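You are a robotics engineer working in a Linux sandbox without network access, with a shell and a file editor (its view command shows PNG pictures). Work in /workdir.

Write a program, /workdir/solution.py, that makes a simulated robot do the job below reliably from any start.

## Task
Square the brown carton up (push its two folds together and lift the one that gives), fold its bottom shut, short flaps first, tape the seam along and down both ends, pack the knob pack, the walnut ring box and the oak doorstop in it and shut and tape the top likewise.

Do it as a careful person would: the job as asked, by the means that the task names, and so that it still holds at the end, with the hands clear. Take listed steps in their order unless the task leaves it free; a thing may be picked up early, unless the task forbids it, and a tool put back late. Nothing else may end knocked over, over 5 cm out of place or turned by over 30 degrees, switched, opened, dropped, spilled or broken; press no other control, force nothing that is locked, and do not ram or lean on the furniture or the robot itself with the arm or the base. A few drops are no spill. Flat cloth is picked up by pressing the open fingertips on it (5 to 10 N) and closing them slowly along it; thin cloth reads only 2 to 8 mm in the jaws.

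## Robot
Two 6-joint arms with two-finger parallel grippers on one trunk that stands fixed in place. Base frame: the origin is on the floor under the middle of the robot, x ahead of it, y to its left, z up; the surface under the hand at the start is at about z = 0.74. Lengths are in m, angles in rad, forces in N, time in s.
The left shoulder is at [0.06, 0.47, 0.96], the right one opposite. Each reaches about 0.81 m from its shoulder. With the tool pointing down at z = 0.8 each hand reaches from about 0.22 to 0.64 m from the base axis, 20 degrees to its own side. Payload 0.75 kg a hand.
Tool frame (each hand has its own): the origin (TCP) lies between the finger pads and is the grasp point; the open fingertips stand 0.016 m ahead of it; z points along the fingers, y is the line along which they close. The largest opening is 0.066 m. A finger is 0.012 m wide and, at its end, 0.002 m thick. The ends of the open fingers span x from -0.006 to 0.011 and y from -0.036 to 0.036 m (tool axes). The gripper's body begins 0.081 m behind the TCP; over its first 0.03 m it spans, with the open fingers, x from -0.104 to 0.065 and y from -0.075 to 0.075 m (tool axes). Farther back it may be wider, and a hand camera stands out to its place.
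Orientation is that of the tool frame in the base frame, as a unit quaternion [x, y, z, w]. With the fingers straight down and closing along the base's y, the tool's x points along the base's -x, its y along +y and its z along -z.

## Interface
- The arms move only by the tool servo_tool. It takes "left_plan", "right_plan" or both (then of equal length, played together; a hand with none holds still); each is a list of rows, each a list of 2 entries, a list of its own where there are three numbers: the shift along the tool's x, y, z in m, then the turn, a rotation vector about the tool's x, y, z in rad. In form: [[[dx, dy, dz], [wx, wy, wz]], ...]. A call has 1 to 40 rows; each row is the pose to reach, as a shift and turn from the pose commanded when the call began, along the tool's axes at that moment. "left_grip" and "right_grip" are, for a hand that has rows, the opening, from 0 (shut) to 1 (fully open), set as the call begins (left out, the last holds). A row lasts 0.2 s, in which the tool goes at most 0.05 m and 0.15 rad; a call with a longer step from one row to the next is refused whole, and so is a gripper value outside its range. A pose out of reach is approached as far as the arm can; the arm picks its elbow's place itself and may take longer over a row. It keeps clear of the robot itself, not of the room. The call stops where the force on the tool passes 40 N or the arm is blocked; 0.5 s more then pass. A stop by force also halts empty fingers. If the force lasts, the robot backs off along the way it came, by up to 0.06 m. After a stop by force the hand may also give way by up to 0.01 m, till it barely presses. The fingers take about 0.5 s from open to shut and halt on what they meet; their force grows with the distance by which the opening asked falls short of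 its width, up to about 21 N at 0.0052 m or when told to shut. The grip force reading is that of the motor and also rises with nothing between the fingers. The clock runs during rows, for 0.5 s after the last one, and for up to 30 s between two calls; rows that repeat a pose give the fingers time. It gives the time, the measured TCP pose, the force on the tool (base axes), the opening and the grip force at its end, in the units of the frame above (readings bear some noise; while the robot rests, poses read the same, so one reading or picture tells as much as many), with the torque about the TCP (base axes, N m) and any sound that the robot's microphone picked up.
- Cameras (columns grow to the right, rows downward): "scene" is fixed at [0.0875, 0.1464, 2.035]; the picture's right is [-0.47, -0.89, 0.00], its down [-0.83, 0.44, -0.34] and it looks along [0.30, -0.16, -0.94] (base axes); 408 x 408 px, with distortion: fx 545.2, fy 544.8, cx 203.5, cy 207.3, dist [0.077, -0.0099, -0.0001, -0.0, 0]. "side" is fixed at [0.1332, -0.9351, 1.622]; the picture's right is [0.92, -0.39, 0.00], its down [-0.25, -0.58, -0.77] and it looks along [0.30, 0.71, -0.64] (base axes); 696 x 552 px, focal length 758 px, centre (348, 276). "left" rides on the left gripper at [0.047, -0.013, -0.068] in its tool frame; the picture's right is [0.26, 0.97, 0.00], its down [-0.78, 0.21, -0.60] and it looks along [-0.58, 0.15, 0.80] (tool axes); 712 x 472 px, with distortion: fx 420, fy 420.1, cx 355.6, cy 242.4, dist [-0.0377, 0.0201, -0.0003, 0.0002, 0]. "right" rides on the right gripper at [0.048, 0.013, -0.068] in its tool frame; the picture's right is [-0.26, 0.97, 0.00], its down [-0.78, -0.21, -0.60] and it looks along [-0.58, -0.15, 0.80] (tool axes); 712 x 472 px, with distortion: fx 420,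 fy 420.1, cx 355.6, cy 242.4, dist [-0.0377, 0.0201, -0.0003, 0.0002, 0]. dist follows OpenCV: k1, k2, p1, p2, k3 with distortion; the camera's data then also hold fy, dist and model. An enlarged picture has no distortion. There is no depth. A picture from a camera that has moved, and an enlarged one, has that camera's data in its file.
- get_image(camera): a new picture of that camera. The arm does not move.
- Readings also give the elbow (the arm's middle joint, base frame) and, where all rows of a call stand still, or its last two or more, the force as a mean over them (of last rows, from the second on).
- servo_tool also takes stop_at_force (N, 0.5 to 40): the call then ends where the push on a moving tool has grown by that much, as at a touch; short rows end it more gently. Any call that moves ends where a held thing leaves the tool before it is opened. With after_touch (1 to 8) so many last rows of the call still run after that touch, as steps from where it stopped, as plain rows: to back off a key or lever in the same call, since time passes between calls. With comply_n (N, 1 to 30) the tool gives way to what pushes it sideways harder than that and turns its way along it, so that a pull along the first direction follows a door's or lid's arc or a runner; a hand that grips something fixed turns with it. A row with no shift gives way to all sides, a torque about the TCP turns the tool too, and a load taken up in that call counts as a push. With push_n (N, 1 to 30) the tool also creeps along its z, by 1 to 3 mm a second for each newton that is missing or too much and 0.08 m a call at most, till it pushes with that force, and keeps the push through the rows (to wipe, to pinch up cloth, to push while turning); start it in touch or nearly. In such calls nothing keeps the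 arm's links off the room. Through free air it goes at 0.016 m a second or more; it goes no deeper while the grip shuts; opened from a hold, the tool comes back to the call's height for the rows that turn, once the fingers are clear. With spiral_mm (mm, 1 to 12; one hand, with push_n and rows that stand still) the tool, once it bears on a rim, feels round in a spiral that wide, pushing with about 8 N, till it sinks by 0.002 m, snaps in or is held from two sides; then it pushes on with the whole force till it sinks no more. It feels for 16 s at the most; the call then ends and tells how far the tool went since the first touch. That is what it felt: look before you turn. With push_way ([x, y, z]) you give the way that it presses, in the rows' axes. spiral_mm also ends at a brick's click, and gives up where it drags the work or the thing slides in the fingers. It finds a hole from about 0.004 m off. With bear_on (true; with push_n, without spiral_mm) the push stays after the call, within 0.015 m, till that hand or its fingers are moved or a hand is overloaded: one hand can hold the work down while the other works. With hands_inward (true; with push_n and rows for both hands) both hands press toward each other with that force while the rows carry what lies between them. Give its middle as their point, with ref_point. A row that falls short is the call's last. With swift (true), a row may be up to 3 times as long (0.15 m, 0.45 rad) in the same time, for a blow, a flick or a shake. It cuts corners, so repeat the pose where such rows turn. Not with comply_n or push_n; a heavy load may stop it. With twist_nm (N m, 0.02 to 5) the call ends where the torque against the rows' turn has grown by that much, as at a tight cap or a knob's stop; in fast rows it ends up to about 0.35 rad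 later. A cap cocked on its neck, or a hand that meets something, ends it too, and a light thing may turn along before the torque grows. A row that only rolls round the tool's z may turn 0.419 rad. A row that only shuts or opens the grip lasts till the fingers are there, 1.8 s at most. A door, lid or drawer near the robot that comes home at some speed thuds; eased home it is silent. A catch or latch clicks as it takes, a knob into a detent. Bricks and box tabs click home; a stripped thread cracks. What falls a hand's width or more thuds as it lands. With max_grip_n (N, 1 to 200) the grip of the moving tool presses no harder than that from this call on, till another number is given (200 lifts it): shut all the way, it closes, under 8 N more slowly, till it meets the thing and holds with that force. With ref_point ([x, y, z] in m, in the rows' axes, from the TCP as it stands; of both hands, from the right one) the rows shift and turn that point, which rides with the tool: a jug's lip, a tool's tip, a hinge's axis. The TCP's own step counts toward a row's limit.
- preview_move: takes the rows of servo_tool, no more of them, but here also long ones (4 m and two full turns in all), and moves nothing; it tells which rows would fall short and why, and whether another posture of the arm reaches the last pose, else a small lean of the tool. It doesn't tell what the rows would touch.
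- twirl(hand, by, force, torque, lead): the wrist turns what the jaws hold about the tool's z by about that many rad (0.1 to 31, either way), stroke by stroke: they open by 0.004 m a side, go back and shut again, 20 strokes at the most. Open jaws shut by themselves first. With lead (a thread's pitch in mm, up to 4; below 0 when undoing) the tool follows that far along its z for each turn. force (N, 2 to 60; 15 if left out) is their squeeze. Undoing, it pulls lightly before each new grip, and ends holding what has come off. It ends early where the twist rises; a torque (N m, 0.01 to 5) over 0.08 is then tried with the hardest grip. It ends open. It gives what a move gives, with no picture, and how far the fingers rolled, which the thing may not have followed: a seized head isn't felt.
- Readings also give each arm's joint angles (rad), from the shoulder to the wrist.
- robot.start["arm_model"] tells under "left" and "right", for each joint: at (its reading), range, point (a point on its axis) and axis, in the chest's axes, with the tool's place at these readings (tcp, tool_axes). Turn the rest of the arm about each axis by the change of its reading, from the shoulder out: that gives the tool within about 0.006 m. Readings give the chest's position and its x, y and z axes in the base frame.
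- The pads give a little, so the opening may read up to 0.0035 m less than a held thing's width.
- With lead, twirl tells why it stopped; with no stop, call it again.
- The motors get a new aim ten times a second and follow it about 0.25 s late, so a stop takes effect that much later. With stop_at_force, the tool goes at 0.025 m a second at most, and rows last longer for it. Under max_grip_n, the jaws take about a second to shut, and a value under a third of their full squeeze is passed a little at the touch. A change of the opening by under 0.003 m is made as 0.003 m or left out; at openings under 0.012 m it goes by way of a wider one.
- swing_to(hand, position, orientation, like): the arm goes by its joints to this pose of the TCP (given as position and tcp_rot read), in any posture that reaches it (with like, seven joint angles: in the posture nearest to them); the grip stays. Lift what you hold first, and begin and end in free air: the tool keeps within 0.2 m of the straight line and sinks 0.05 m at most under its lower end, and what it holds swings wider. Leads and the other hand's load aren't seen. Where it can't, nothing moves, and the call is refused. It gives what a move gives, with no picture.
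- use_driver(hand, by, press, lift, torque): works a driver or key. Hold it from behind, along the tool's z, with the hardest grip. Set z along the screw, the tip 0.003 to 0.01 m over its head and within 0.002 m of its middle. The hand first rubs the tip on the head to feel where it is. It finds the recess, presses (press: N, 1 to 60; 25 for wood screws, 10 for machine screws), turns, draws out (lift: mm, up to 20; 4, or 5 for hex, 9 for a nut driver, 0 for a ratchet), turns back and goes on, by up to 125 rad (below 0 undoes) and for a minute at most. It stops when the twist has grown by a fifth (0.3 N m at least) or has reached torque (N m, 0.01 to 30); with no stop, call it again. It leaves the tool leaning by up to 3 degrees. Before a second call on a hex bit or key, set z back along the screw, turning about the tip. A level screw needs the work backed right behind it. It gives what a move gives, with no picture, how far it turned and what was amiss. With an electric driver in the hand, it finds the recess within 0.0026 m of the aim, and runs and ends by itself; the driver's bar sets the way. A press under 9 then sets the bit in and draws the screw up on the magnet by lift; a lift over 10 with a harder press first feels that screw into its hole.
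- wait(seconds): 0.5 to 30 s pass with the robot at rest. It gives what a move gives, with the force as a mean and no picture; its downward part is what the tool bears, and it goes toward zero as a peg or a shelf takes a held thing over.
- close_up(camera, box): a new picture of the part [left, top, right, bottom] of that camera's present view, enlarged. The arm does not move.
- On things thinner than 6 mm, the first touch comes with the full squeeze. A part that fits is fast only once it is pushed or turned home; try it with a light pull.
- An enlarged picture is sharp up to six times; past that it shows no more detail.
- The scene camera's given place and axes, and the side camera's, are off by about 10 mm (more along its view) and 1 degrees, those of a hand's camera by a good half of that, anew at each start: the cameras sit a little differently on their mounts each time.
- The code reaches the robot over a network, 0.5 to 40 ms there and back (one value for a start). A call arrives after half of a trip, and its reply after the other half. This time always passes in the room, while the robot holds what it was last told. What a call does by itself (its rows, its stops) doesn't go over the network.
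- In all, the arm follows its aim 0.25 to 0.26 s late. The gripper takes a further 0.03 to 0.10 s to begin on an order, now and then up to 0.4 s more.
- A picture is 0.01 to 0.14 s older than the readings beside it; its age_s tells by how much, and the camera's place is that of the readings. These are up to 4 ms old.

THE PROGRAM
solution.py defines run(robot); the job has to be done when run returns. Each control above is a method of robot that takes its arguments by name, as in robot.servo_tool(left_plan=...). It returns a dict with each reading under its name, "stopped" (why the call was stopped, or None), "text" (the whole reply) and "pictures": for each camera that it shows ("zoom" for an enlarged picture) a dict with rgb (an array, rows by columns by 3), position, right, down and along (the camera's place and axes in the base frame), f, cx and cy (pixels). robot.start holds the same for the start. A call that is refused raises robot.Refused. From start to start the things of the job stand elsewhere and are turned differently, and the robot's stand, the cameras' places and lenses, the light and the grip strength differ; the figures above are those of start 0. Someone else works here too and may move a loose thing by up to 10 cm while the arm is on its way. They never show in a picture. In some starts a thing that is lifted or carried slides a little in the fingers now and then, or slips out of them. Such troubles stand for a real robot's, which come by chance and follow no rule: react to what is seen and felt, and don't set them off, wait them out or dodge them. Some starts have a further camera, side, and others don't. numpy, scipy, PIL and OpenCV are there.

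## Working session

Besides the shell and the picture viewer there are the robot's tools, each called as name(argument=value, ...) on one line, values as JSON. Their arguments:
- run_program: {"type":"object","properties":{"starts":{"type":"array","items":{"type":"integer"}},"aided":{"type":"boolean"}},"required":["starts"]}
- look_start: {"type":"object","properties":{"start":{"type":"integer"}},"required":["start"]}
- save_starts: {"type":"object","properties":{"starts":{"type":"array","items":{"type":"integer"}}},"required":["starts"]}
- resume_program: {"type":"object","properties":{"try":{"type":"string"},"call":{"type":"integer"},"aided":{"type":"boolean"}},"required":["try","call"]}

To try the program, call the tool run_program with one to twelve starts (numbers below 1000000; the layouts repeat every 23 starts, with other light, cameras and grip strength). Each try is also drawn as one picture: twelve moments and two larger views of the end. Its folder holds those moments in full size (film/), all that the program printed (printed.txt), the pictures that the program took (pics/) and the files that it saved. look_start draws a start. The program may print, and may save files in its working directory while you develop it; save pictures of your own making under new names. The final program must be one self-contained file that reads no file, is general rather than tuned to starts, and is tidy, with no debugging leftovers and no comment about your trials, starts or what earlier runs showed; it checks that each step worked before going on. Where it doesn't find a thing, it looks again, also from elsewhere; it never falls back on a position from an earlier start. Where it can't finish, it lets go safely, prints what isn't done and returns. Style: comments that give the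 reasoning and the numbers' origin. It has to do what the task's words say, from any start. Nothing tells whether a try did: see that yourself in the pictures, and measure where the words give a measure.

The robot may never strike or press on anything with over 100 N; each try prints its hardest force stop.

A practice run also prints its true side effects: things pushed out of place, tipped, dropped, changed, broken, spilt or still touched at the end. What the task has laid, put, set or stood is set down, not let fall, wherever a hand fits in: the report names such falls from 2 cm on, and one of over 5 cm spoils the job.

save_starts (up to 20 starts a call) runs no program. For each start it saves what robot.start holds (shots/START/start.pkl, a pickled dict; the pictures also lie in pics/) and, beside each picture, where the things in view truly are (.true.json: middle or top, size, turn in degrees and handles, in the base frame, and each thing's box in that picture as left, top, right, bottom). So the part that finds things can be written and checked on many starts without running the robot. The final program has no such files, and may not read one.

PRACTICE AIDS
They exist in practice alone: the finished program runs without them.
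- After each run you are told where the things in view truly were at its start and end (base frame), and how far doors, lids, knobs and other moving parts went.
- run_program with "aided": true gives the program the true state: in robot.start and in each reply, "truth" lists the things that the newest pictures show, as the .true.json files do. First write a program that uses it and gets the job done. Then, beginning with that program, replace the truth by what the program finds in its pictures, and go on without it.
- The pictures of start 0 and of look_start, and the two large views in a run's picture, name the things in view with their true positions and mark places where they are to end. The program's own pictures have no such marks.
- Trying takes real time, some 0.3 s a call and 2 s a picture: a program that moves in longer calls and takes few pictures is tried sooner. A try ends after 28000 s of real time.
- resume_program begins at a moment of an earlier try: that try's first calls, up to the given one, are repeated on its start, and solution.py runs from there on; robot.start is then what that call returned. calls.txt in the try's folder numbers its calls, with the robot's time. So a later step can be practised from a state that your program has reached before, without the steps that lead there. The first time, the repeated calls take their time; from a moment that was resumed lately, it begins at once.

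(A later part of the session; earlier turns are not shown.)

```bash
cd /workdir; cat src/a_core.py
```

```text
"""Squares up a flat carton, shuts and tapes its bottom, packs three things, shuts and tapes its top.

Lengths are in metres. Poses are 4 x 4 matrices; a hand's pose is that of the point between its
fingertips, with the tool's axes. Joint angles are in radians, all other angles in degrees.
"""
import itertools
import re
from collections import namedtuple
from contextlib import suppress
from functools import partial

import cv2
import numpy as np
from scipy.optimize import least_squares
from scipy.spatial.transform import Rotation

TABLE = 0.74        # height of the table top; both hands feel for it, which ties all heights to it
TIP = 0.016         # the fingertips stand this far ahead of the TCP
FULL_OPEN = 0.066


class Failed(Exception):
    """A step did not have the effect that it should have."""


# ---------------------------------------------------------------------------------------- geometry

def shift(x=0.0, y=0.0, z=0.0):
    pose = np.eye(4)
    pose[:3, 3] = x, y, z
    return pose


def motion(offset, rotvec):
    pose = shift(*offset)
    pose[:3, :3] = cv2.Rodrigues(np.asarray(rotvec, float))[0]
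    return pose


def turn_x(angle):
    return motion((0, 0, 0), (np.radians(angle), 0, 0))


def turn_y(angle):
    return motion((0, 0, 0), (0, np.radians(angle), 0))


def turn_z(angle):
    return motion((0, 0, 0), (0, 0, np.radians(angle)))


def on_table(x, y, yaw=0.0):
    return shift(x, y, TABLE) @ turn_z(yaw)


def yaw_of(pose):
    return np.degrees(np.arctan2(pose[1, 0], pose[0, 0]))


def rotvec_of(pose):
    return Rotation.from_matrix(pose[:3, :3]).as_rotvec()


def place(pose, points):
    return np.asarray(points, float) @ pose[:3, :3].T + pose[:3, 3]


def blend(a, b, share):
    """The pose that lies the given share of the way from a to b."""
    pose = a @ motion((0, 0, 0), share * rotvec_of(inv(a) @ b))
    pose[:3, 3] = a[:3, 3] + share * (b[:3, 3] - a[:3, 3])
    return pose


def distance(a, b):
    """How far apart two poses are, as a length and as an angle in radians."""
    return norm(a[:3, 3] - b[:3, 3]), norm(rotvec_of(inv(a) @ b))


def wrap(angle, period=360.0):
    return (angle + period / 2) % period - period / 2


def sin(angle):
    return np.sin(np.radians(angle))


def cos(angle):
    return np.cos(np.radians(angle))


def block(xs, ys, zs):
    """The corners of a block; its bounds are given in millimetres."""
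    return np.array(list(itertools.product(xs, ys, zs)), float) / 1000


inv, norm = np.linalg.inv, np.linalg.norm
DOWN = turn_y(180)  # fingers down and closing along y; the bulky side of the hand points to +x
LEVEL = np.eye(3)[:2]


# -------------------------------------------------------------------------------------------- arms

# The hand as convex solids, measured in pictures of it: finger rail, camera, bulky side, wrist.
HAND_BODY = [block((-21, 21), (-80, 80), (-122, -95)), block((22, 65), (-26, 26), (-113, -88)),
             block((-125, -22), (-22, 22), (-160, -113)), block((-35, 35), (-35, 35), (-230, -120))]


def fingers(width):
    """The last 45 mm of both fingers, which taper to their tips, as measured in pictures."""
    one = np.vstack([block((-1.4, 8.5), (0.2, 1.3), (0,)), block((-18.3, 17.2), (5.1, 21.5), (-45,))])
    return [(one + (0, width / 2, 0)) * (1, side, 1) for side in (1, -1)]


def whole_fingers(width, start=0.0):
    """Both fingers, generously, from a distance behind their tips up to the rail."""
    one = np.vstack([block((-3 - 0.4 * start, 10 + 0.3 * start), (-1, 3 + 0.5 * start), (1 - start,)),
                     block((-30, 30), (-1, 38), (-70, -95))])
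    return [(one + (0, width / 2, 0)) * (1, side, 1) for side in (1, -1)]


def hand_at(pose, width):
    return [place(pose, part) for part in HAND_BODY + whole_fingers(width)]


HAND_POINTS = np.vstack(hand_at(np.eye(4), FULL_OPEN) + fingers(FULL_OPEN))


class Arm:
    """One arm's kinematics, with the errors of its readings: an offset for each joint and a shift."""

    # Link lengths, and the upper arm's built-in bend, as robot.start["arm_model"] has them.
    UPPER, FORE, HAND, BEND = 0.3059, 0.3000, 0.1997 + TIP, 0.1974
    REACH = 0.592   # of the wrist; a stretched arm cannot make up for its sag
    STIFFNESS = np.array([72, 225, 220, 95, 140, 30])   # N m per rad, from the joints' lag under known loads

    def __init__(self, name, start):
        self.name = name
        self.side = 1 if name == "left" else -1
        model = start["arm_model"][name]
        self.shoulder = np.add(model["point"][1], start["chest position"])
        self.limits = np.delete(model["range"], 2, axis=0) + (0.02, -0.02)  # joint 3 is a dummy
        self.errors = np.zeros(9)
        self.load = []      # what the hand holds, as solids in its own frame
        self.put_back = None    # the step that returns this to where it was taken from
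        self.busy = False   # it holds the work, and must not be parked for a better view
        self.far = 0.615    # the leaflets' stands begin here at the nearest
        self.read(start)
        self.rebase()

    def read(self, reply):
        self.joints = np.delete(reply[self.name + "_joint angles"], 2)
        turned = Rotation.from_quat(reply[self.name + "_tcp_rot"]).as_rotvec()
        self.reading = motion(reply[self.name + "_position"], turned) @ shift(z=TIP)
        self.width = reply[self.name + "_grip_width"]
        self.strain = norm(reply[self.name + "_wrist_force"])
        self.pressure = reply[self.name + "_wrist_force"][2] - 2    # on the way down, 2 N of it are the joints' friction

    def rebase(self):
        """Takes the measured pose for the commanded one, as the robot does after a stop."""
        self.command = self.reading
        self.aim_at(self.joints)

    def aim_at(self, posture):
        self.goal, self.posture = self.actual(posture), posture
        self.lead = np.zeros(3)     # how far the command has to lie beyond the goal for the hand to get there
        self.slant = np.zeros(3)    # the same for its attitude, as a rotation vector; this matters only with a long tool
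        self.force = np.zeros(3)    # what the hand is to push with at the goal
        self.point = np.zeros(3)    # where it pushes, in its own frame: with the fingertips or with a tool
        self.deeper = np.zeros(3)   # how much farther than reckoned it has to be sent for that

    def led(self, pose):
        """What has to be commanded for a pose."""
        turned = motion((0, 0, 0), self.slant) @ pose
        return shift(*self.lead + self.deeper + place(pose - turned, self.point)) @ turned

    def leaning(self, lean, roll):
        """The hand's attitude, leaning out to its own side. At a roll of 90 its bulky side is outward, at -90 inward."""
        return turn_x(-self.side * lean) @ turn_z(self.side * roll) @ DOWN

    def nominal(self, joints):
        waist, upper, elbow, roll, pitch, spin = np.degrees(joints)
        base = shift(*self.shoulder) @ turn_z(-self.side * waist)
        wrist = (base @ turn_y(upper + np.degrees(self.BEND)) @ shift(z=self.UPPER)
                 @ turn_y(elbow - 90 - np.degrees(self.BEND)) @ shift(x=self.FORE))
        return (wrist @ turn_x(-self.side * roll) @ turn_y(pitch) @ turn_x(-self.side * spin)
                @ turn_y(90) @ shift(z=self.HAND))

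    def actual(self, joints, errors=None):
        errors = self.errors if errors is None else errors
        return shift(*errors[6:]) @ self.nominal(joints + errors[:6])

    @property
    def pose(self):
        return self.actual(self.joints) @ inv(self.nominal(self.joints)) @ self.reading

    def jacobian(self, joints):
        moved = [place(self.nominal(joints + step), self.point) for step in 1e-5 * np.eye(6)]
        return (moved - place(self.nominal(joints), self.point)) / 1e-5

    def give(self, joints, force):
        """How far the soft joints must be commanded past a posture for the hand to push with a force."""
        return self.jacobian(joints) @ force / self.STIFFNESS if force.any() else 0.0

    def hardness(self):
        """The force for each metre by which fingertips that cannot slide are sent deeper; it is 1 to 5 N a millimetre."""
        jacobian = self.jacobian(self.joints)
        return inv(jacobian.T / self.STIFFNESS @ jacobian)[2, 2]

    def solids(self):
        """The whole arm as convex solids, a little too large, for telling what it hides."""
        pose, bulk = self.pose, block(*[(-48, 48)] * 3)
        waist, upper = np.degrees(self.joints[:2])
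        elbow = place(shift(*self.shoulder) @ turn_z(-self.side * waist) @ turn_y(upper + np.degrees(self.BEND)),
                      (0, 0, self.UPPER))
        links = itertools.pairwise([self.shoulder, elbow, place(pose, (0, 0, -self.HAND))])
        return [np.vstack([bulk + a, bulk + b]) for a, b in links] + hand_at(pose, self.width)

    def wrist(self, pose):
        return pose[:3, 3] - self.HAND * pose[:3, 2] - self.errors[6:] - self.shoulder

    def solutions(self, pose):
        """Both postures (as they would be read) for a pose; one beyond reach gives the stretched arm."""
        wrist = self.wrist(pose)
        span = min(norm(wrist), self.UPPER + self.FORE - 0.004)
        azimuth, rise = np.arctan2(wrist[1], wrist[0]), np.arcsin(wrist[2] / norm(wrist))
        at_shoulder = np.arccos((self.UPPER ** 2 + span ** 2 - self.FORE ** 2) / (2 * self.UPPER * span))
        at_wrist = np.arcsin(np.sin(at_shoulder) * self.UPPER / self.FORE)
        upper, droop = np.pi / 2 - rise - at_shoulder - self.BEND, at_wrist - rise
        rest = inv(turn_z(np.degrees(azimuth)) @ turn_y(np.degrees(droop))) @ pose @ turn_y(-90)
        found = []
        for flip in (1, -1):
            roll = np.arctan2(flip * rest[1, 0], -flip * rest[2, 0])
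            spin = np.arctan2(flip * rest[0, 1], flip * rest[0, 2])
            joints = np.array([-self.side * azimuth, upper, droop + np.pi / 2 - upper, -self.side * roll,
                               flip * np.arccos(np.clip(rest[0, 0], -1, 1)), -self.side * spin])
            found.append(wrap(joints - self.errors[:6], 2 * np.pi))
        return found

    def follow(self, poses, posture, slack):
        """The postures that lead through neighbouring poses from the given one on."""
        path = []
        for pose in poses:
            turns = [wrap(joints - posture, 2 * np.pi) for joints in self.solutions(pose)]
            posture = np.clip(posture + min(turns, key=norm), *self.limits.T)
            short, askew = distance(self.actual(posture), pose)
            if short > slack or askew > 10 * slack:
                raise Failed(f"the {self.name} arm does not reach {np.round(pose[:3, 3], 3)}")
            path.append(posture)
        return path

    def posture_for(self, poses):
        """The posture from which the arm gets through all poses farthest from its joints' ends, or None."""
        if max(norm(self.wrist(pose)) for pose in poses) > self.REACH:
            return None
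        dense = [poses[0]] + interpolate({self: poses[0]}, {self: poses}, 0.03, 0.2)[self]
        best, best_room = None, -np.inf
        for first in self.solutions(poses[0]):
            try:
                path = np.array(self.follow(dense, first, slack=0.002))
            except Failed:
                continue
            room = min((path - self.limits[:, 0])[:, 3:].min(), (self.limits[:, 1] - path)[:, 3:].min())
            if room > best_room:
                best, best_room = path[0], room
        return best

    def parked(self, wrist):
        """The arm drawn in high and to its own side, out of the scene camera's view of the work."""
        return np.r_[-0.7, -0.65, 2.2, wrist]

    def route(self, end, obstacles):
        """Postures up to `end`, so close to each other that the robot follows the same joint path."""
        def through(*stops):
            return [joints for a, b in itertools.pairwise(stops)
                    for joints in np.linspace(a, b, int(np.abs(b - a).max() / 0.12) + 2)[1:]]

        def raised(joints, height):
            pose = self.actual(joints)
            pose[2, 3] = height + max(self.actual(ends)[2, 3] for ends in (start, end))
            return np.clip(min(self.solutions(pose), key=lambda other: norm(other - joints)), *self.limits.T)

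        def drawn_in(joints, share):
            return joints + share * (self.parked(joints[3:]) - joints)

        # The arm goes no farther out of its way than it must, and rather keeps a load over the table.
        start = self.posture
        floor = min(TABLE + 0.08, *(self.outline(joints)[:, 2].min() - 0.005 for joints in (start, end)))
        detours = ([(drawn_in, 0)] + [(raised, height) for height in (0.01, 0.04, 0.1, 0.2) if self.load]
                   + [(drawn_in, share) for share in (0.3, 0.6, 1)])
        for detour, amount in detours:
            path = through(start, detour(start, amount), detour(end, amount), end)
            if self.stays_clear(path, floor, obstacles):
                break
        return path

    def outline(self, joints):
        return place(self.actual(joints), np.vstack([HAND_POINTS, *self.load]))

    def stays_clear(self, postures, floor, obstacles=(), margin=0.03):
        """Whether hand and load stay above a floor, the robot's stand and upright cylinders, and short of the leaflets.

        The stand reaches to x = 0.2 and z = 0.833. Leaflets that face the robot lean back; those that face away
        overhang to 35 mm behind their foot.
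        """
        x, y, z = np.vstack([self.outline(joints) for joints in postures]).T
        return (np.all(z > np.where(x < 0.2 + margin, 0.833 + 0.6 * margin, floor))
                and np.all((x < self.far + np.minimum(0.005 + 0.45 * (z - TABLE), 0.03)) | (z > 1.03))
                and all(np.all((z > top) | (np.hypot(x - cx, y - cy) > radius)) for cx, cy, radius, top in obstacles))


def interpolate(starts, paths, step, turn):
    """Fills in poses, the same number for each arm, so that none is more than a step from the last."""
    dense = {arm: [starts[arm]] for arm in paths}
    for i in range(max(map(len, paths.values()))):
        legs = {arm: (dense[arm][-1], path[min(i, len(path) - 1)]) for arm, path in paths.items()}
        count = max(np.max(np.divide(distance(*leg), (step, turn))) for leg in legs.values())
        count = max(1, int(np.ceil(count - 1e-6)))
        for arm, leg in legs.items():
            dense[arm] += [blend(*leg, (j + 1) / count) for j in range(count)]
    return {arm: poses[1:] for arm, poses in dense.items()}


def together(steps):
    """Turns a list of poses for several hands into a path for each hand."""
    return {arm: [poses[arm] for poses in steps] for arm in steps[0]}


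class Mover:
    """Moves the hands to true poses, in spite of the readings' errors and the soft joints."""

    def __init__(self, robot):
        self.robot = robot
        self.left, self.right = self.arms = Arm("left", robot.start), Arm("right", robot.start)

    def play(self, postures, grip=None, hold=1, **options):
        """Sends the arms through postures, as rows of tool poses."""
        paths = {arm: [arm.nominal(joints) @ shift(z=-TIP) for joints in path] for arm, path in postures.items()}
        rows = interpolate({arm: arm.command @ shift(z=-TIP) for arm in paths}, paths, 0.048, 0.145)
        rows = {arm: poses + poses[-1:] * hold for arm, poses in rows.items()}
        if grip is not None:
            options.update({arm.name + "_grip": grip[arm] if isinstance(grip, dict) else grip for arm in rows})
        for first in range(0, max(map(len, rows.values())), 40):
            for arm, poses in rows.items():
                steps = [shift(z=TIP) @ inv(arm.command) @ pose for pose in poses[first:first + 40]]
                options[arm.name + "_plan"] = [[s[:3, 3].tolist(), rotvec_of(s).tolist()] for s in steps]
            reply = self.robot.servo_tool(**options)
            short = next((reply[key] for key in reply if "out of reach" in key), None)
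            played = int(re.search(r"\d+", short)[0]) if short else 40     # a row that falls short is the call's last
            for arm in self.arms:
                arm.read(reply)
                if reply["stopped"]:
                    arm.rebase()
                elif arm in rows:
                    arm.command = rows[arm][first:first + played][-1] @ shift(z=TIP)
                    if short:
                        arm.aim_at(arm.joints)
            if reply["stopped"] or short:
                raise Failed(reply["stopped"] or short)

    def move(self, paths, step=0.03, turn=0.12, push=None, **options):
        """Moves straight through true poses; on the way each hand's push changes to the given one, or to none."""
        paths = {arm: path if isinstance(path, list) else [path] for arm, path in paths.items()}
        dense = interpolate({arm: arm.goal for arm in paths}, paths, step, turn)
        postures, forces, push = {}, {}, push or {}
        for arm, poses in dense.items():
            arm.deeper *= arm in push
            slack = 0.012 + distance(arm.goal, arm.led(arm.goal))[0]
            postures[arm] = arm.follow([arm.led(pose) for pose in poses], arm.posture, slack)
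            forces[arm] = np.linspace(arm.force, push.get(arm, np.zeros(3)), len(poses) + 1)[1:]
        self.play({arm: [joints + arm.give(joints, force) for joints, force in zip(path, forces[arm])]
                   for arm, path in postures.items()}, **options)
        for arm, poses in dense.items():
            arm.goal, arm.posture, arm.force = poses[-1], postures[arm][-1], forces[arm][-1]

    def learn(self, arms, axes=np.eye(3), point=(0, 0, 0), within=0.0):
        """Leads from now on by what the hands' point trails along the axes. Returns the arms that trailed."""
        lags = {arm: axes.T @ axes @ (place(arm.goal, point) - place(arm.pose, point)) for arm in arms}
        trailing = [arm for arm in arms if norm(lags[arm]) > within]
        for arm in trailing:
            arm.lead = np.clip(arm.lead + 0.9 * lags[arm], -0.03, (0.03, 0.03, 0.04))
        return trailing

    def settle(self, paths, within=0.002, axes=np.eye(3), point=(0, 0, 0), **options):
        """Moves, then corrects along the given axes until the hands' point is where it should be."""
        self.move(paths, **options)
        self.catch_up(paths, within, axes, point)

    def catch_up(self, arms, within, axes=np.eye(3), point=(0, 0, 0)):
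        for _ in range(4):
            # Friction alone reads up to 15 N; a hand that reads 25 N is held up by something.
            trailing = self.learn([arm for arm in arms if arm.strain < 25], axes, point, within)
            if not trailing:
                break
            self.stay(trailing)

    def press(self, paths, force, within=2.5, **options):
        """Moves while pressing down, then corrects the hands' heights until each of them reads that force."""
        self.move(paths, push={arm: (0, 0, -force) for arm in paths}, **options)
        for _ in range(4):
            amiss = [arm for arm in paths if abs(arm.pressure - force) > within]
            if not amiss:
                break
            for arm in amiss:
                arm.deeper[2] -= np.clip(0.8 * (force - arm.pressure) / arm.hardness(), -0.005, 0.005)
            self.stay(amiss)

    def stay(self, arms, **options):
        self.move({arm: arm.goal for arm in arms}, push={arm: arm.force for arm in arms}, **options)

    def grip(self, arms, width):
        for arm in arms:
            arm.load = []
        self.stay(arms, grip=min(width / FULL_OPEN, 1.0), hold=3)

    def rise(self, arms, height, **options):
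        self.move({arm: shift(z=height) @ arm.goal for arm in arms}, **options)

    def obstacles(self):
        return []

    def swing(self, postures, **options):
        """Goes joint by joint to postures, by way of the parking place where the direct way is unsafe."""
        for arm, end in postures.items():
            if arm.posture[4] * end[4] < 0:
                self.bend_over(arm, end)
        self.play({arm: arm.route(end, self.obstacles()) for arm, end in postures.items()}, **options)
        for arm, end in postures.items():
            arm.aim_at(end)
            if np.abs(arm.joints - end).max() > 0.5:
                arm.aim_at(arm.joints)
                raise Failed(f"the {arm.name} arm ended in another posture")

    def bend_over(self, arm, end):
        """Bends the wrist to its other side. Rows of poses cannot lead through a straight wrist."""
        before, after = (arm.parked((end[3], np.copysign(0.5, joints[4]), end[5])) for joints in (arm.posture, end))
        self.swing({arm: before}, hold=0)
        self.swing_to(arm, after)

    def swing_to(self, arm, posture):
        """Leaves the way to the robot. Unlike rows, this commands a pose outright, so that it is known exactly afterward."""
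        tcp = arm.nominal(posture) @ shift(z=-TIP)
        arm.read(self.robot.swing_to(hand=arm.name, position=tcp[:3, 3].tolist(), like=np.insert(posture, 2, 0).tolist(),
                                     orientation=Rotation.from_matrix(tcp[:3, :3]).as_quat().tolist()))
        arm.command = arm.nominal(posture)
        arm.aim_at(posture)

    @staticmethod
    def postures_for(plans):
        postures = {arm: arm.posture_for(plan) for arm, plan in plans.items()}
        if any(posture is None for posture in postures.values()):
            raise Failed("the work is out of reach")
        return postures

    def approach(self, plans, **options):
        """Swings to the first pose of each plan, in a posture that serves for the whole plan."""
        self.swing(self.postures_for(plans), **options)

    @staticmethod
    def in_reach(plan, options):
        """The first of the options for which the arms get through plan(option)."""
        for option in options:
            if all(arm.posture_for(poses) is not None for arm, poses in plan(option).items()):
                return option
        raise Failed("the work is out of reach")

    def park(self, *arms):
        away = {arm: arm.parked(arm.posture[3:]) for arm in arms or self.arms if not arm.busy}
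        away = {arm: posture for arm, posture in away.items() if np.abs(posture - arm.posture).max() > 0.05}
        if away:
            self.swing(away)
```

```bash
cd /workdir; cat src/d_things.py src/e_look.py src/k_pack.py src/z_job.py
```

```text
# ------------------------------------------------------------------------------------------ things

# The carton, measured in pictures: half its length and width to the middle of the board, and so on.
HALF_LENGTH, HALF_WIDTH, WALL, FLAP, BOARD = 0.097, 0.067, 0.096, 0.066, 0.0035
HALF_FLAT = 0.1613


def card(view):
    return np.minimum(view.warm, 0.6) / 0.35


def reddish(view):
    return np.clip(view.red - 0.08, 0, 0.45) / 0.3


def crimson(view):
    """The gun's hub and handle are red rather than orange: 0.2 where they glare, up to 0.9; tape and card are below 0."""
    return np.clip(2 * view.red - view.warm, 0, 0.35) / 0.25


def white_or_blue(view):
    return np.clip(view.light, -0.1, 0.25) / 0.35 + np.clip(-view.warm, 0, 0.6) / 0.4


class Thing:
    """Something on the table. Its state is x, y and yaw, followed by whatever else its shape takes."""

    def __init__(self, name, shape, period, state=(0.44, -0.02, 0.0), spread=(), field=card, marks=None, area=(0.22, 0.3)):
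        self.name, self.period, self.field = name, period, field
        self.shape = shape if callable(shape) else partial(list, shape)
        self.marks = partial(list, marks) if marks else self.shape      # the parts that its field shows
        self.state, self.spread = np.array(state, float), np.r_[0.02, 0.02, 10.0, spread]
        self.home, self.area = state[:2], area      # where to search: a centre and its extent
        self.size = 2 * norm(np.vstack(self.shape(*state[3:]))[:, :2], axis=1).max()
        self.seen = False       # it is on the table, at its state
        self.known = False      # it has been there, at least

    @property
    def pose(self):
        return on_table(*self.state[:3])

    @property
    def top(self):
        return np.vstack(self.solids())[:, 2].max()

    def facing(self, yaw):
        """Of the poses in which it looks the same, the one nearest to a yaw."""
        return on_table(*self.state[:2], yaw + wrap(self.state[2] - yaw, self.period))

    def solids(self, state=None):
        state = self.state if state is None else state
        return [place(on_table(*state[:3]), solid) for solid in self.shape(*state[3:])]

    def outline(self, state):
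        return [place(on_table(*state[:3]), solid) for solid in self.marks(*state[3:])]


class Item(Thing):
    """A thing to pack. It is taken across its y; `off_centre` is how far along its x a grip is still safe."""

    def __init__(self, name, solid, period, off_centre, field=card):
        super().__init__(name, [solid], period, field=field)
        self.width, self.height, self.off_centre = np.ptp(solid[:, 1]), solid[:, 2].max(), off_centre
        self.opening = min(self.width + 0.02, FULL_OPEN)
        self.tries = 0      # at packing it

    def grip(self, turn, along, tilt, lean=0):
        """A hand's pose in the item's frame, with the fingertips at least 7 mm below its top."""
        tips = shift(along, 0, self.height - (0.013 if lean else 0.010))
        return turn_z(turn) @ tips @ turn_x(lean) @ turn_y(-tilt) @ DOWN @ shift(x=-0.0035)


def make_items():
    """The doorstop's +x is its tall end."""
    wedge = np.vstack([block((-55,), (-19, 19), (0, 4)), block((35, 50), (-19, 19), (34,)),
                       block((55,), (-19, 19), (0, 28))])
    return [Item("knob pack", block((-47.5, 47.5), (-25, 25), (0, 32)), 180, 0.033, white_or_blue),
            Item("oak doorstop", wedge, 360, 0.040),
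            Item("walnut ring box", block((-27, 27), (-27, 27), (0, 38)), 90, 0.012)]


def cylinder(x, y, radius, zs):
    return np.array([(x + radius * cos(a), y + radius * sin(a), z) for a in range(0, 360, 15) for z in zs]) / 1000


# The tape gun as it lies, its nose toward +x: roll and handle; hub and handle as they show; the middle of the roller.
GUN_SHAPE = [cylinder(38, 9, 54, (3, 53)),
             np.vstack([block((-152, -22), (-28.5, -6), (17, 39)), block((-152, -22), (-23.5, -11), (12, 44))])]
GUN_MARKS = [cylinder(39, 9, 37, (52, 55)),
             np.vstack([block((-152, -20), (-29.5, -5), (17, 39)), block((-152, -20), (-24.5, -10), (12, 44))])]
# Fallen on its hub, it shows its plate, which leaves in sight only the handle and a segment of the hub's other end.
FALLEN_SHAPE = [solid * (1, -1, 1) for solid in GUN_SHAPE]
FALLEN_MARKS = [np.minimum(cylinder(37, -9, 37, (53,)), (1, -0.024, 1)), np.minimum(GUN_MARKS[1] * (1, -1, 1), (-0.042, 1, 1))]
ROLLER = np.array([0.141, -0.050, 0.029])
# Seen edge on, the gun also shows its roller and the tape that runs to it. It can come to stand so, on roll and handle.
WHOLE_GUN = GUN_SHAPE + [np.vstack([cylinder(141, -50, 12.5, (5, 53)), block((79,), (43,), (5, 53))])]
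STANDING_GUN = [place(shift(z=0.049) @ turn_y(-21) @ turn_x(-90) @ shift(z=-0.029), solid) for solid in WHOLE_GUN]

# Flat, the carton's x runs from the fold that stays down to the one that gives; +y is its top.
FLAT_SHAPE = [block((-161.3, 161.3), (-48, 48), (0, 9)), block((-157.6, 157.6), (-114, 114), (0, 9))]


def lying_shape(angle):
    """The carton lying on a long wall, with its short walls at an angle to that; the origin is under that wall."""
    base = block((-98.5, 98.5), (-114, 114), (0,))
    return [np.vstack([base, base + (0.134 * cos(angle), 0, 0.134 * sin(angle) + BOARD)])]


def standing_shape(rim, shear, *flaps):
    """The standing carton, with x along the seam. An upper flap stands upright at 0 degrees and is shut at 90."""
    # The boards do not meet at the corners, the flaps still less than the walls. The short flaps fold a board lower.
    low = rim - BOARD
    solids = [np.vstack([block((-95, 95), (-68.5, 68.5), (1000 * rim,)), block((-93, 93), (-68.5, 68.5), (0,)),
                         block((-98.5, 98.5), (-65, 65), (1000 * low,)), block((-98.5, 98.5), (-63, 63), (0,))])]
    creases = [(0, HALF_LENGTH, low, 63), (180, HALF_LENGTH, low, 63), (90, HALF_WIDTH, rim, 93), (270, HALF_WIDTH, rim, 93)]
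    for (turn, out, height, half), angle in zip(creases, flaps):
        solids.append(place(turn_z(turn) @ shift(out, 0, height) @ turn_y(-angle),
                            block((-1.7, 1.7), (-half, half), (0, 1000 * FLAP))))
    return [solid @ np.array([[1, 0, 0], [sin(shear), cos(shear), 0], [0, 0, 1]]) for solid in solids]


class Plan:
    """The table seen from above as a grid of 4 mm cells, for telling what is in the way."""

    CELL, ORIGIN, SHAPE = 0.004, np.array([0.1, -0.7]), (300, 175)

    @classmethod
    def points(cls):
        rows, columns = np.indices(cls.SHAPE)
        return np.dstack([cls.ORIGIN + cls.CELL * np.dstack([columns, rows]), np.full(cls.SHAPE, TABLE)])

    @classmethod
    def covered(cls, solids, below=0.045, margin=0.0):
        """The cells under those parts of convex solids that are lower than `below` over the table."""
        cells = np.zeros(cls.SHAPE, np.uint8)
        for solid in solids:
            low, high = solid[solid[:, 2] < TABLE + below], solid[solid[:, 2] >= TABLE + below, None]
            if len(low):
                cuts = low + (high - low) * (TABLE + below - low[:, 2:]) / (high[..., 2:] - low[:, 2:])
                outline = (np.vstack([low, *cuts])[:, :2] - cls.ORIGIN) / cls.CELL
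                cv2.fillConvexPoly(cells, cv2.convexHull(np.int32(outline * 16)), 1, shift=4)
        return cv2.distanceTransform(1 - cells, cv2.DIST_L2, 3) <= margin / cls.CELL if margin else cells > 0


class Watcher(Rig):
    """Finds the things and keeps track of them."""

    def __init__(self, robot):
        super().__init__(robot)
        self.carton = Thing("carton", FLAT_SHAPE, 180, (0.43, -0.15, 0.0))
        self.gun = Thing("tape gun", GUN_SHAPE, 360, (0.46, -0.46, 0.0), field=crimson, marks=GUN_MARKS, area=(0.13, 0.18))
        self.fallen_gun = Thing("tape gun", FALLEN_SHAPE, 360, (0.43, -0.38, 0.0), field=crimson, marks=FALLEN_MARKS)
        self.standing_gun = Thing("tape gun", STANDING_GUN, 360, (0.43, -0.38, 0.0), field=reddish)
        self.items = make_items()     # those not yet packed

    def obstacles(self):
        carton = self.carton
        return [(*carton.state[:2], carton.size / 2 + 0.03, carton.top + 0.025)] if carton.top > TABLE + 0.03 else []

    def others(self, thing):
        return [solid for other in (self.carton, self.gun, *self.items) if other.seen and other is not thing
                for solid in other.solids()]

    def match(self, thing, views, state, glimpse=False):
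        """Takes the state that fits the pictures best near a given one, if they bear it out.

        If a glimpse will do, a thing that the arms hide almost wholly keeps its state unless what shows of it disagrees.
        """
        loads = [place(arm.pose, solid) for arm in self.arms for solid in arm.load]
        for view in views:
            view.hidden = view.hidden + self.others(thing) + loads
        attempt = partial(fit, views, thing.field, thing.outline, spread=thing.spread, within=1.5 + 5 * thing.size)
        best = attempt(state)
        if best[1] < 0.7 and thing is not self.carton:      # a like-coloured edge nearby may have caught the fit
            nearby = (attempt(state + (*step, 0), reaches=(0.005, 0.003)) for step in 0.005 * np.r_[np.eye(2), -np.eye(2)])
            best = max(best, *nearby, key=lambda result: result[1])
        if isinstance(thing, Item) and thing.period == 360:     # from above, a wedge's two ends look much alike
            turned = attempt(best[0] + (0, 0, 180))
            best = turned if turned[1] > best[1] + 0.1 else best
        state, support, in_sight = best
        self.note(thing, views, state, support, in_sight)
        stayed = thing.seen and norm(state[:2] - thing.state[:2]) < 0.008 and abs(state[2] - thing.state[2]) < 6
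        if in_sight < 0.25:
            return glimpse and (in_sight < 0.12 or support > 0.7 and stayed)
        # Two long sides alone give up to 0.65, and the gun's hub alone tells no yaw; that will do only for what has
        # not moved. The standing gun hides part of its outline behind its plate.
        needed = 0.58 if stayed and glimpse or thing is self.standing_gun else 0.7
        if support < needed or (thing.field is crimson and in_sight < 0.7 and not stayed):
            return False
        thing.state, thing.seen, thing.known = state, True, True
        return True

    def note(self, *args):
        pass

    def close_view(self, thing, state):
        return self.zoom(np.vstack(thing.solids(state)).mean(0), 1.15 * thing.size + 0.08)

    def glance(self, thing, glimpse=False):
        """Looks where the thing was, with the arms where they are."""
        return self.match(thing, [self.close_view(thing, thing.state)], thing.state, glimpse)

    def search_in(self, thing, view, centre, extent):
        centre, field = np.r_[centre, TABLE], thing.field(view) * (1 - view.mask(self.others(thing)))
        yaws = thing.state[2] + np.arange(-thing.period / 2, thing.period / 2, 5 if thing.size > 0.2 else 10)
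        # A thing looks the same only over a part of the picture, so a wide area is searched in tiles.
        counts = np.int32(np.divide(extent, 0.2 * norm(view.pose[:3, 3] - centre))) + 1
        tiles = itertools.product(*(np.linspace(-e, e, 2 * n + 1)[1::2] for e, n in zip(extent, counts)), [0])
        scan = partial(search, view, field, thing.marks(*thing.state[3:]), yaws=yaws)
        _, x, y, _ = max(scan(centre + tile, extent / counts) for tile in tiles)
        _, *found = scan(np.array([x, y, TABLE]), (0.04, 0.04))     # as it looks just there
        return np.r_[found, thing.state[3:]]

    def find(self, thing):
        if not self.look_for(thing):
            raise Failed(f"the {thing.name} is not to be seen")

    def look_for(self, thing):
        """Looks where the thing was, then round about and all over the table from above, then from both hands."""
        if thing.seen and self.glance(thing):
            return True
        self.park()
        x, y = thing.state[:2]
        around, halves = ((x, y), (0.11, 0.11)), [((0.44, y), (0.22, 0.2)) for y in (0.1, -0.45)]
        for centre, extent in [around] * thing.known + [(thing.home, thing.area), *halves]:
            state = self.search_in(thing, self.zoom(np.r_[centre, TABLE], 0.75), centre, extent)
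            if self.match(thing, [self.close_view(thing, state)], state):
                return True
        # From these poses a hand sees the table from its front edge on.
        for y in sorted((0.2, 0.08, -0.12, -0.33, -0.45, -0.57), key=lambda y: abs(y - thing.state[1]))[:4]:
            arm = self.left if y > 0 else self.right
            if arm.busy or arm.load:
                continue
            self.approach({arm: [shift(0.27, y, 1.0) @ turn_y(10) @ DOWN]}, grip=1.0, hold=2)
            view = self.hand_view(arm)
            state = self.search_in(thing, view, (0.44, y), (0.22, 0.2))
            self.park(arm)
            if self.match(thing, [view], state):
                return True
        thing.seen = False
        return False

    def close_in(self, thing, plan, by_hand=False, **options):
        """Brings the hands to the first poses of plan() and looks again, as somebody may have moved the thing."""
        def stayed():
            return np.all(np.less(distance(before, thing.pose), (0.015, 0.2)))

        false_alarms = 0    # with the hands in the way, the view may be too poor to tell
        for _ in range(6):
            paths, before = plan(), thing.pose
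            self.approach(paths, hold=2, **options)
            self.learn(paths)
            if false_alarms == 2:
                return
            views = [self.hand_view(arm) for arm in paths] if by_hand else [self.close_view(thing, thing.state)]
            if self.match(thing, views, thing.state, glimpse=True) and stayed():
                return
            self.park()
            self.find(thing)
            false_alarms += stayed()
        raise Failed(f"the {thing.name} is not where the hands go for it")


# ----------------------------------------------------------------------------------------- packing

# Where the fingertips let each item go along the seam, how the hand leans for that, and how high the item then is.
# The finger rail just fits between the short flaps, so the hand leans to reach toward the ends.
STOWAGE = {"knob pack": (0.056, 24, 0.018), "oak doorstop": (-0.052, -23, 0.018), "walnut ring box": (-0.002, 0, 0.008)}
FLOOR = 0.008


class Packer(Taper):
    """Lays the items side by side across the upright carton."""

    def stow_path(self, arm, item, grip):
        """The hand's poses from over the carton down to where it lets go.

        The item goes in at the middle. Lower down it moves close to the far long wall, which makes room for the
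        hand's camera on the near side and brings the hand's bulky side clear of the far flap.
        """
        along, lean, high = STOWAGE[item.name]
        nominal = turn_y(-PACK_TILT) @ DOWN
        grip = turn_z(90 * round(yaw_of(nominal @ inv(grip)) / 90)) @ grip
        off_centre = grip[0, 3]

        def hand(share, across, up):
            tip = (share * along, -arm.side * across, FLOOR + grip[2, 3] + up)
            return self.carton.facing(0) @ shift(*tip) @ turn_y(-share * lean) @ turn_z(-90 * arm.side) @ nominal

        aside = min(0.048, off_centre + 0.060 - np.vstack(item.shape())[:, 0].max())
        return [hand(0, off_centre - 0.03, 0.20), hand(0, off_centre, 0.175), hand(0, off_centre, 0.135),
                hand(0, aside, 0.085), hand(1, aside, 0.06), hand(1, aside, high)]

    def packing_ways(self, item):
        return self.ways(item, item.pose, self.in_the_way_of(item), leans=())

    def gets_at(self, item, carton):
        """Whether the item could be taken for packing, at once or after being set elsewhere, with the carton at a pose."""
        state, self.carton.state = self.carton.state, np.r_[carton[:2, 3], 0, self.carton.state[3:]]
        result = any(self.packing_ways(item)) or self.plan_move(item, [])
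        self.carton.state = state
        return result

    def pack(self):
        def choose():
            aside = PACKING_PLACE @ shift(y=-0.14 if item.state[1] > -0.06 else 0.08)
            if not self.gets_at(item, self.carton.facing(0)) and self.gets_at(item, aside):
                self.turn_by_flap(aside, slack=2.5)     # the other hand slides it back
            self.rearrange(lambda other: other is item and not any(self.packing_ways(item)), [])
            return next(self.packing_ways(item)), None

        self.packing = False
        self.turn_by_flap(PACKING_PLACE, slack=1.25)
        self.packing = True
        for item in self.items:
            self.find(item)
        # The ring box goes in last, between the others, unless they have proved hard to get at.
        item = min(self.items, key=lambda item: item.tries + 1.6 * (item.period == 90) - 0.5 * any(self.packing_ways(item)))
        item.tries += 1
        arm, grip, _ = self.pick(item, choose)
        if not self.in_place(PACKING_PLACE, slack=2.5):
            self.turn_by_flap(PACKING_PLACE, slack=1.25)
        arm.busy = True
        self.close_in(self.carton, lambda: {arm: self.stow_path(arm, item, grip)})
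        path = self.stow_path(arm, item, self.check_hold(arm, item, grip))
        self.settle({arm: path[1]})
        for pose in path[2:-1]:
            self.settle({arm: pose}, step=0.01, turn=0.08, within=0.003)
        for aside in (0, -0.008, 0.008, 0):     # it is not forced down on an item that is in its way
            self.move({arm: [shift(aside) @ pose for pose in path[-2:]]}, step=0.01)
            if arm.pressure < 4:
                self.catch_up([arm], 0.003)
                break
        self.debug("stow")
        slipped = arm.width < item.width - 0.007
        self.grip([arm], item.width + 0.01)
        arm.busy = False
        self.move({arm: path[-2::-1]}, step=0.015)
        self.debug("packed")
        self.park(arm)
        if slipped and self.look_for(item):      # if it is not on the table, it has fallen into the carton
            raise Failed(f"the {item.name} has fallen beside the carton")
        self.items.remove(item)


# ----------------------------------------------------------------------------------------- the job

class Job(Packer):
    """Runs the steps, and after any trouble gets the hands clear so that the step can begin anew."""

    def let_go(self):
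        reply = self.robot.wait(seconds=1)      # fingers that have lost their load are still closing
        for arm in self.arms:
            arm.read(reply)
            arm.busy = False
            if arm.width < 0.012:   # nothing that is carried is this thin
                arm.load = []
        pinching = [arm for arm in self.arms if 0.0005 < arm.width < 0.012]
        if pinching:
            self.grip(pinching, 0.033)
        clear = self.carton.top + 0.06
        for arm in self.arms:
            back = shift(z=0.01) @ arm.goal @ shift(z=-0.025)
            low = arm.outline(arm.posture)[:, 2].min()
            if low < clear:
                with suppress(Failed):      # at the end of its reach the arm gets clear by parking
                    self.move({arm: [back, shift(z=clear - low) @ back]}, step=0.015)
        self.park(*(arm for arm in self.arms if not arm.load))      # a parked hand is not over the table
        for arm in self.arms:
            with suppress(self.robot.Refused):      # a row that fell short has left the command unknown
                self.swing_to(arm, arm.posture)
            if arm.load:
                arm.put_back()

    def succeeds(self, step, *arguments):
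        try:
            step(*arguments)
            return True
        except (Failed, self.robot.Refused) as trouble:
            print(f"Trouble: {trouble}")
        for _ in range(3):
            with suppress(Failed, self.robot.Refused):
                self.let_go()
                break
        return False

    def steps(self):
        yield "measuring the robot", self.calibrate
        yield "finding the things", self.survey
        yield "squaring the carton up", self.square_up
        yield "standing it bottom up", self.stand_up
        yield "shutting and taping the bottom", self.shut
        yield "turning it over", self.turn_over
        for which in ("first", "second", "third"):
            yield f"packing the {which} item", self.pack
        yield "shutting and taping the top", self.shut

    def square_up(self):
        self.drag()
        self.square()

    def debug(self, *a):
        pass


def run(robot):
    job = Job(robot)
    steps = list(job.steps())
    for done, (_, step) in enumerate(steps):
        if not any(job.succeeds(step) for _ in range(4)):
            print("Not done:", "; ".join(name for name, _ in steps[done:]))
            return
    print("The carton is packed, shut and taped.")
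```

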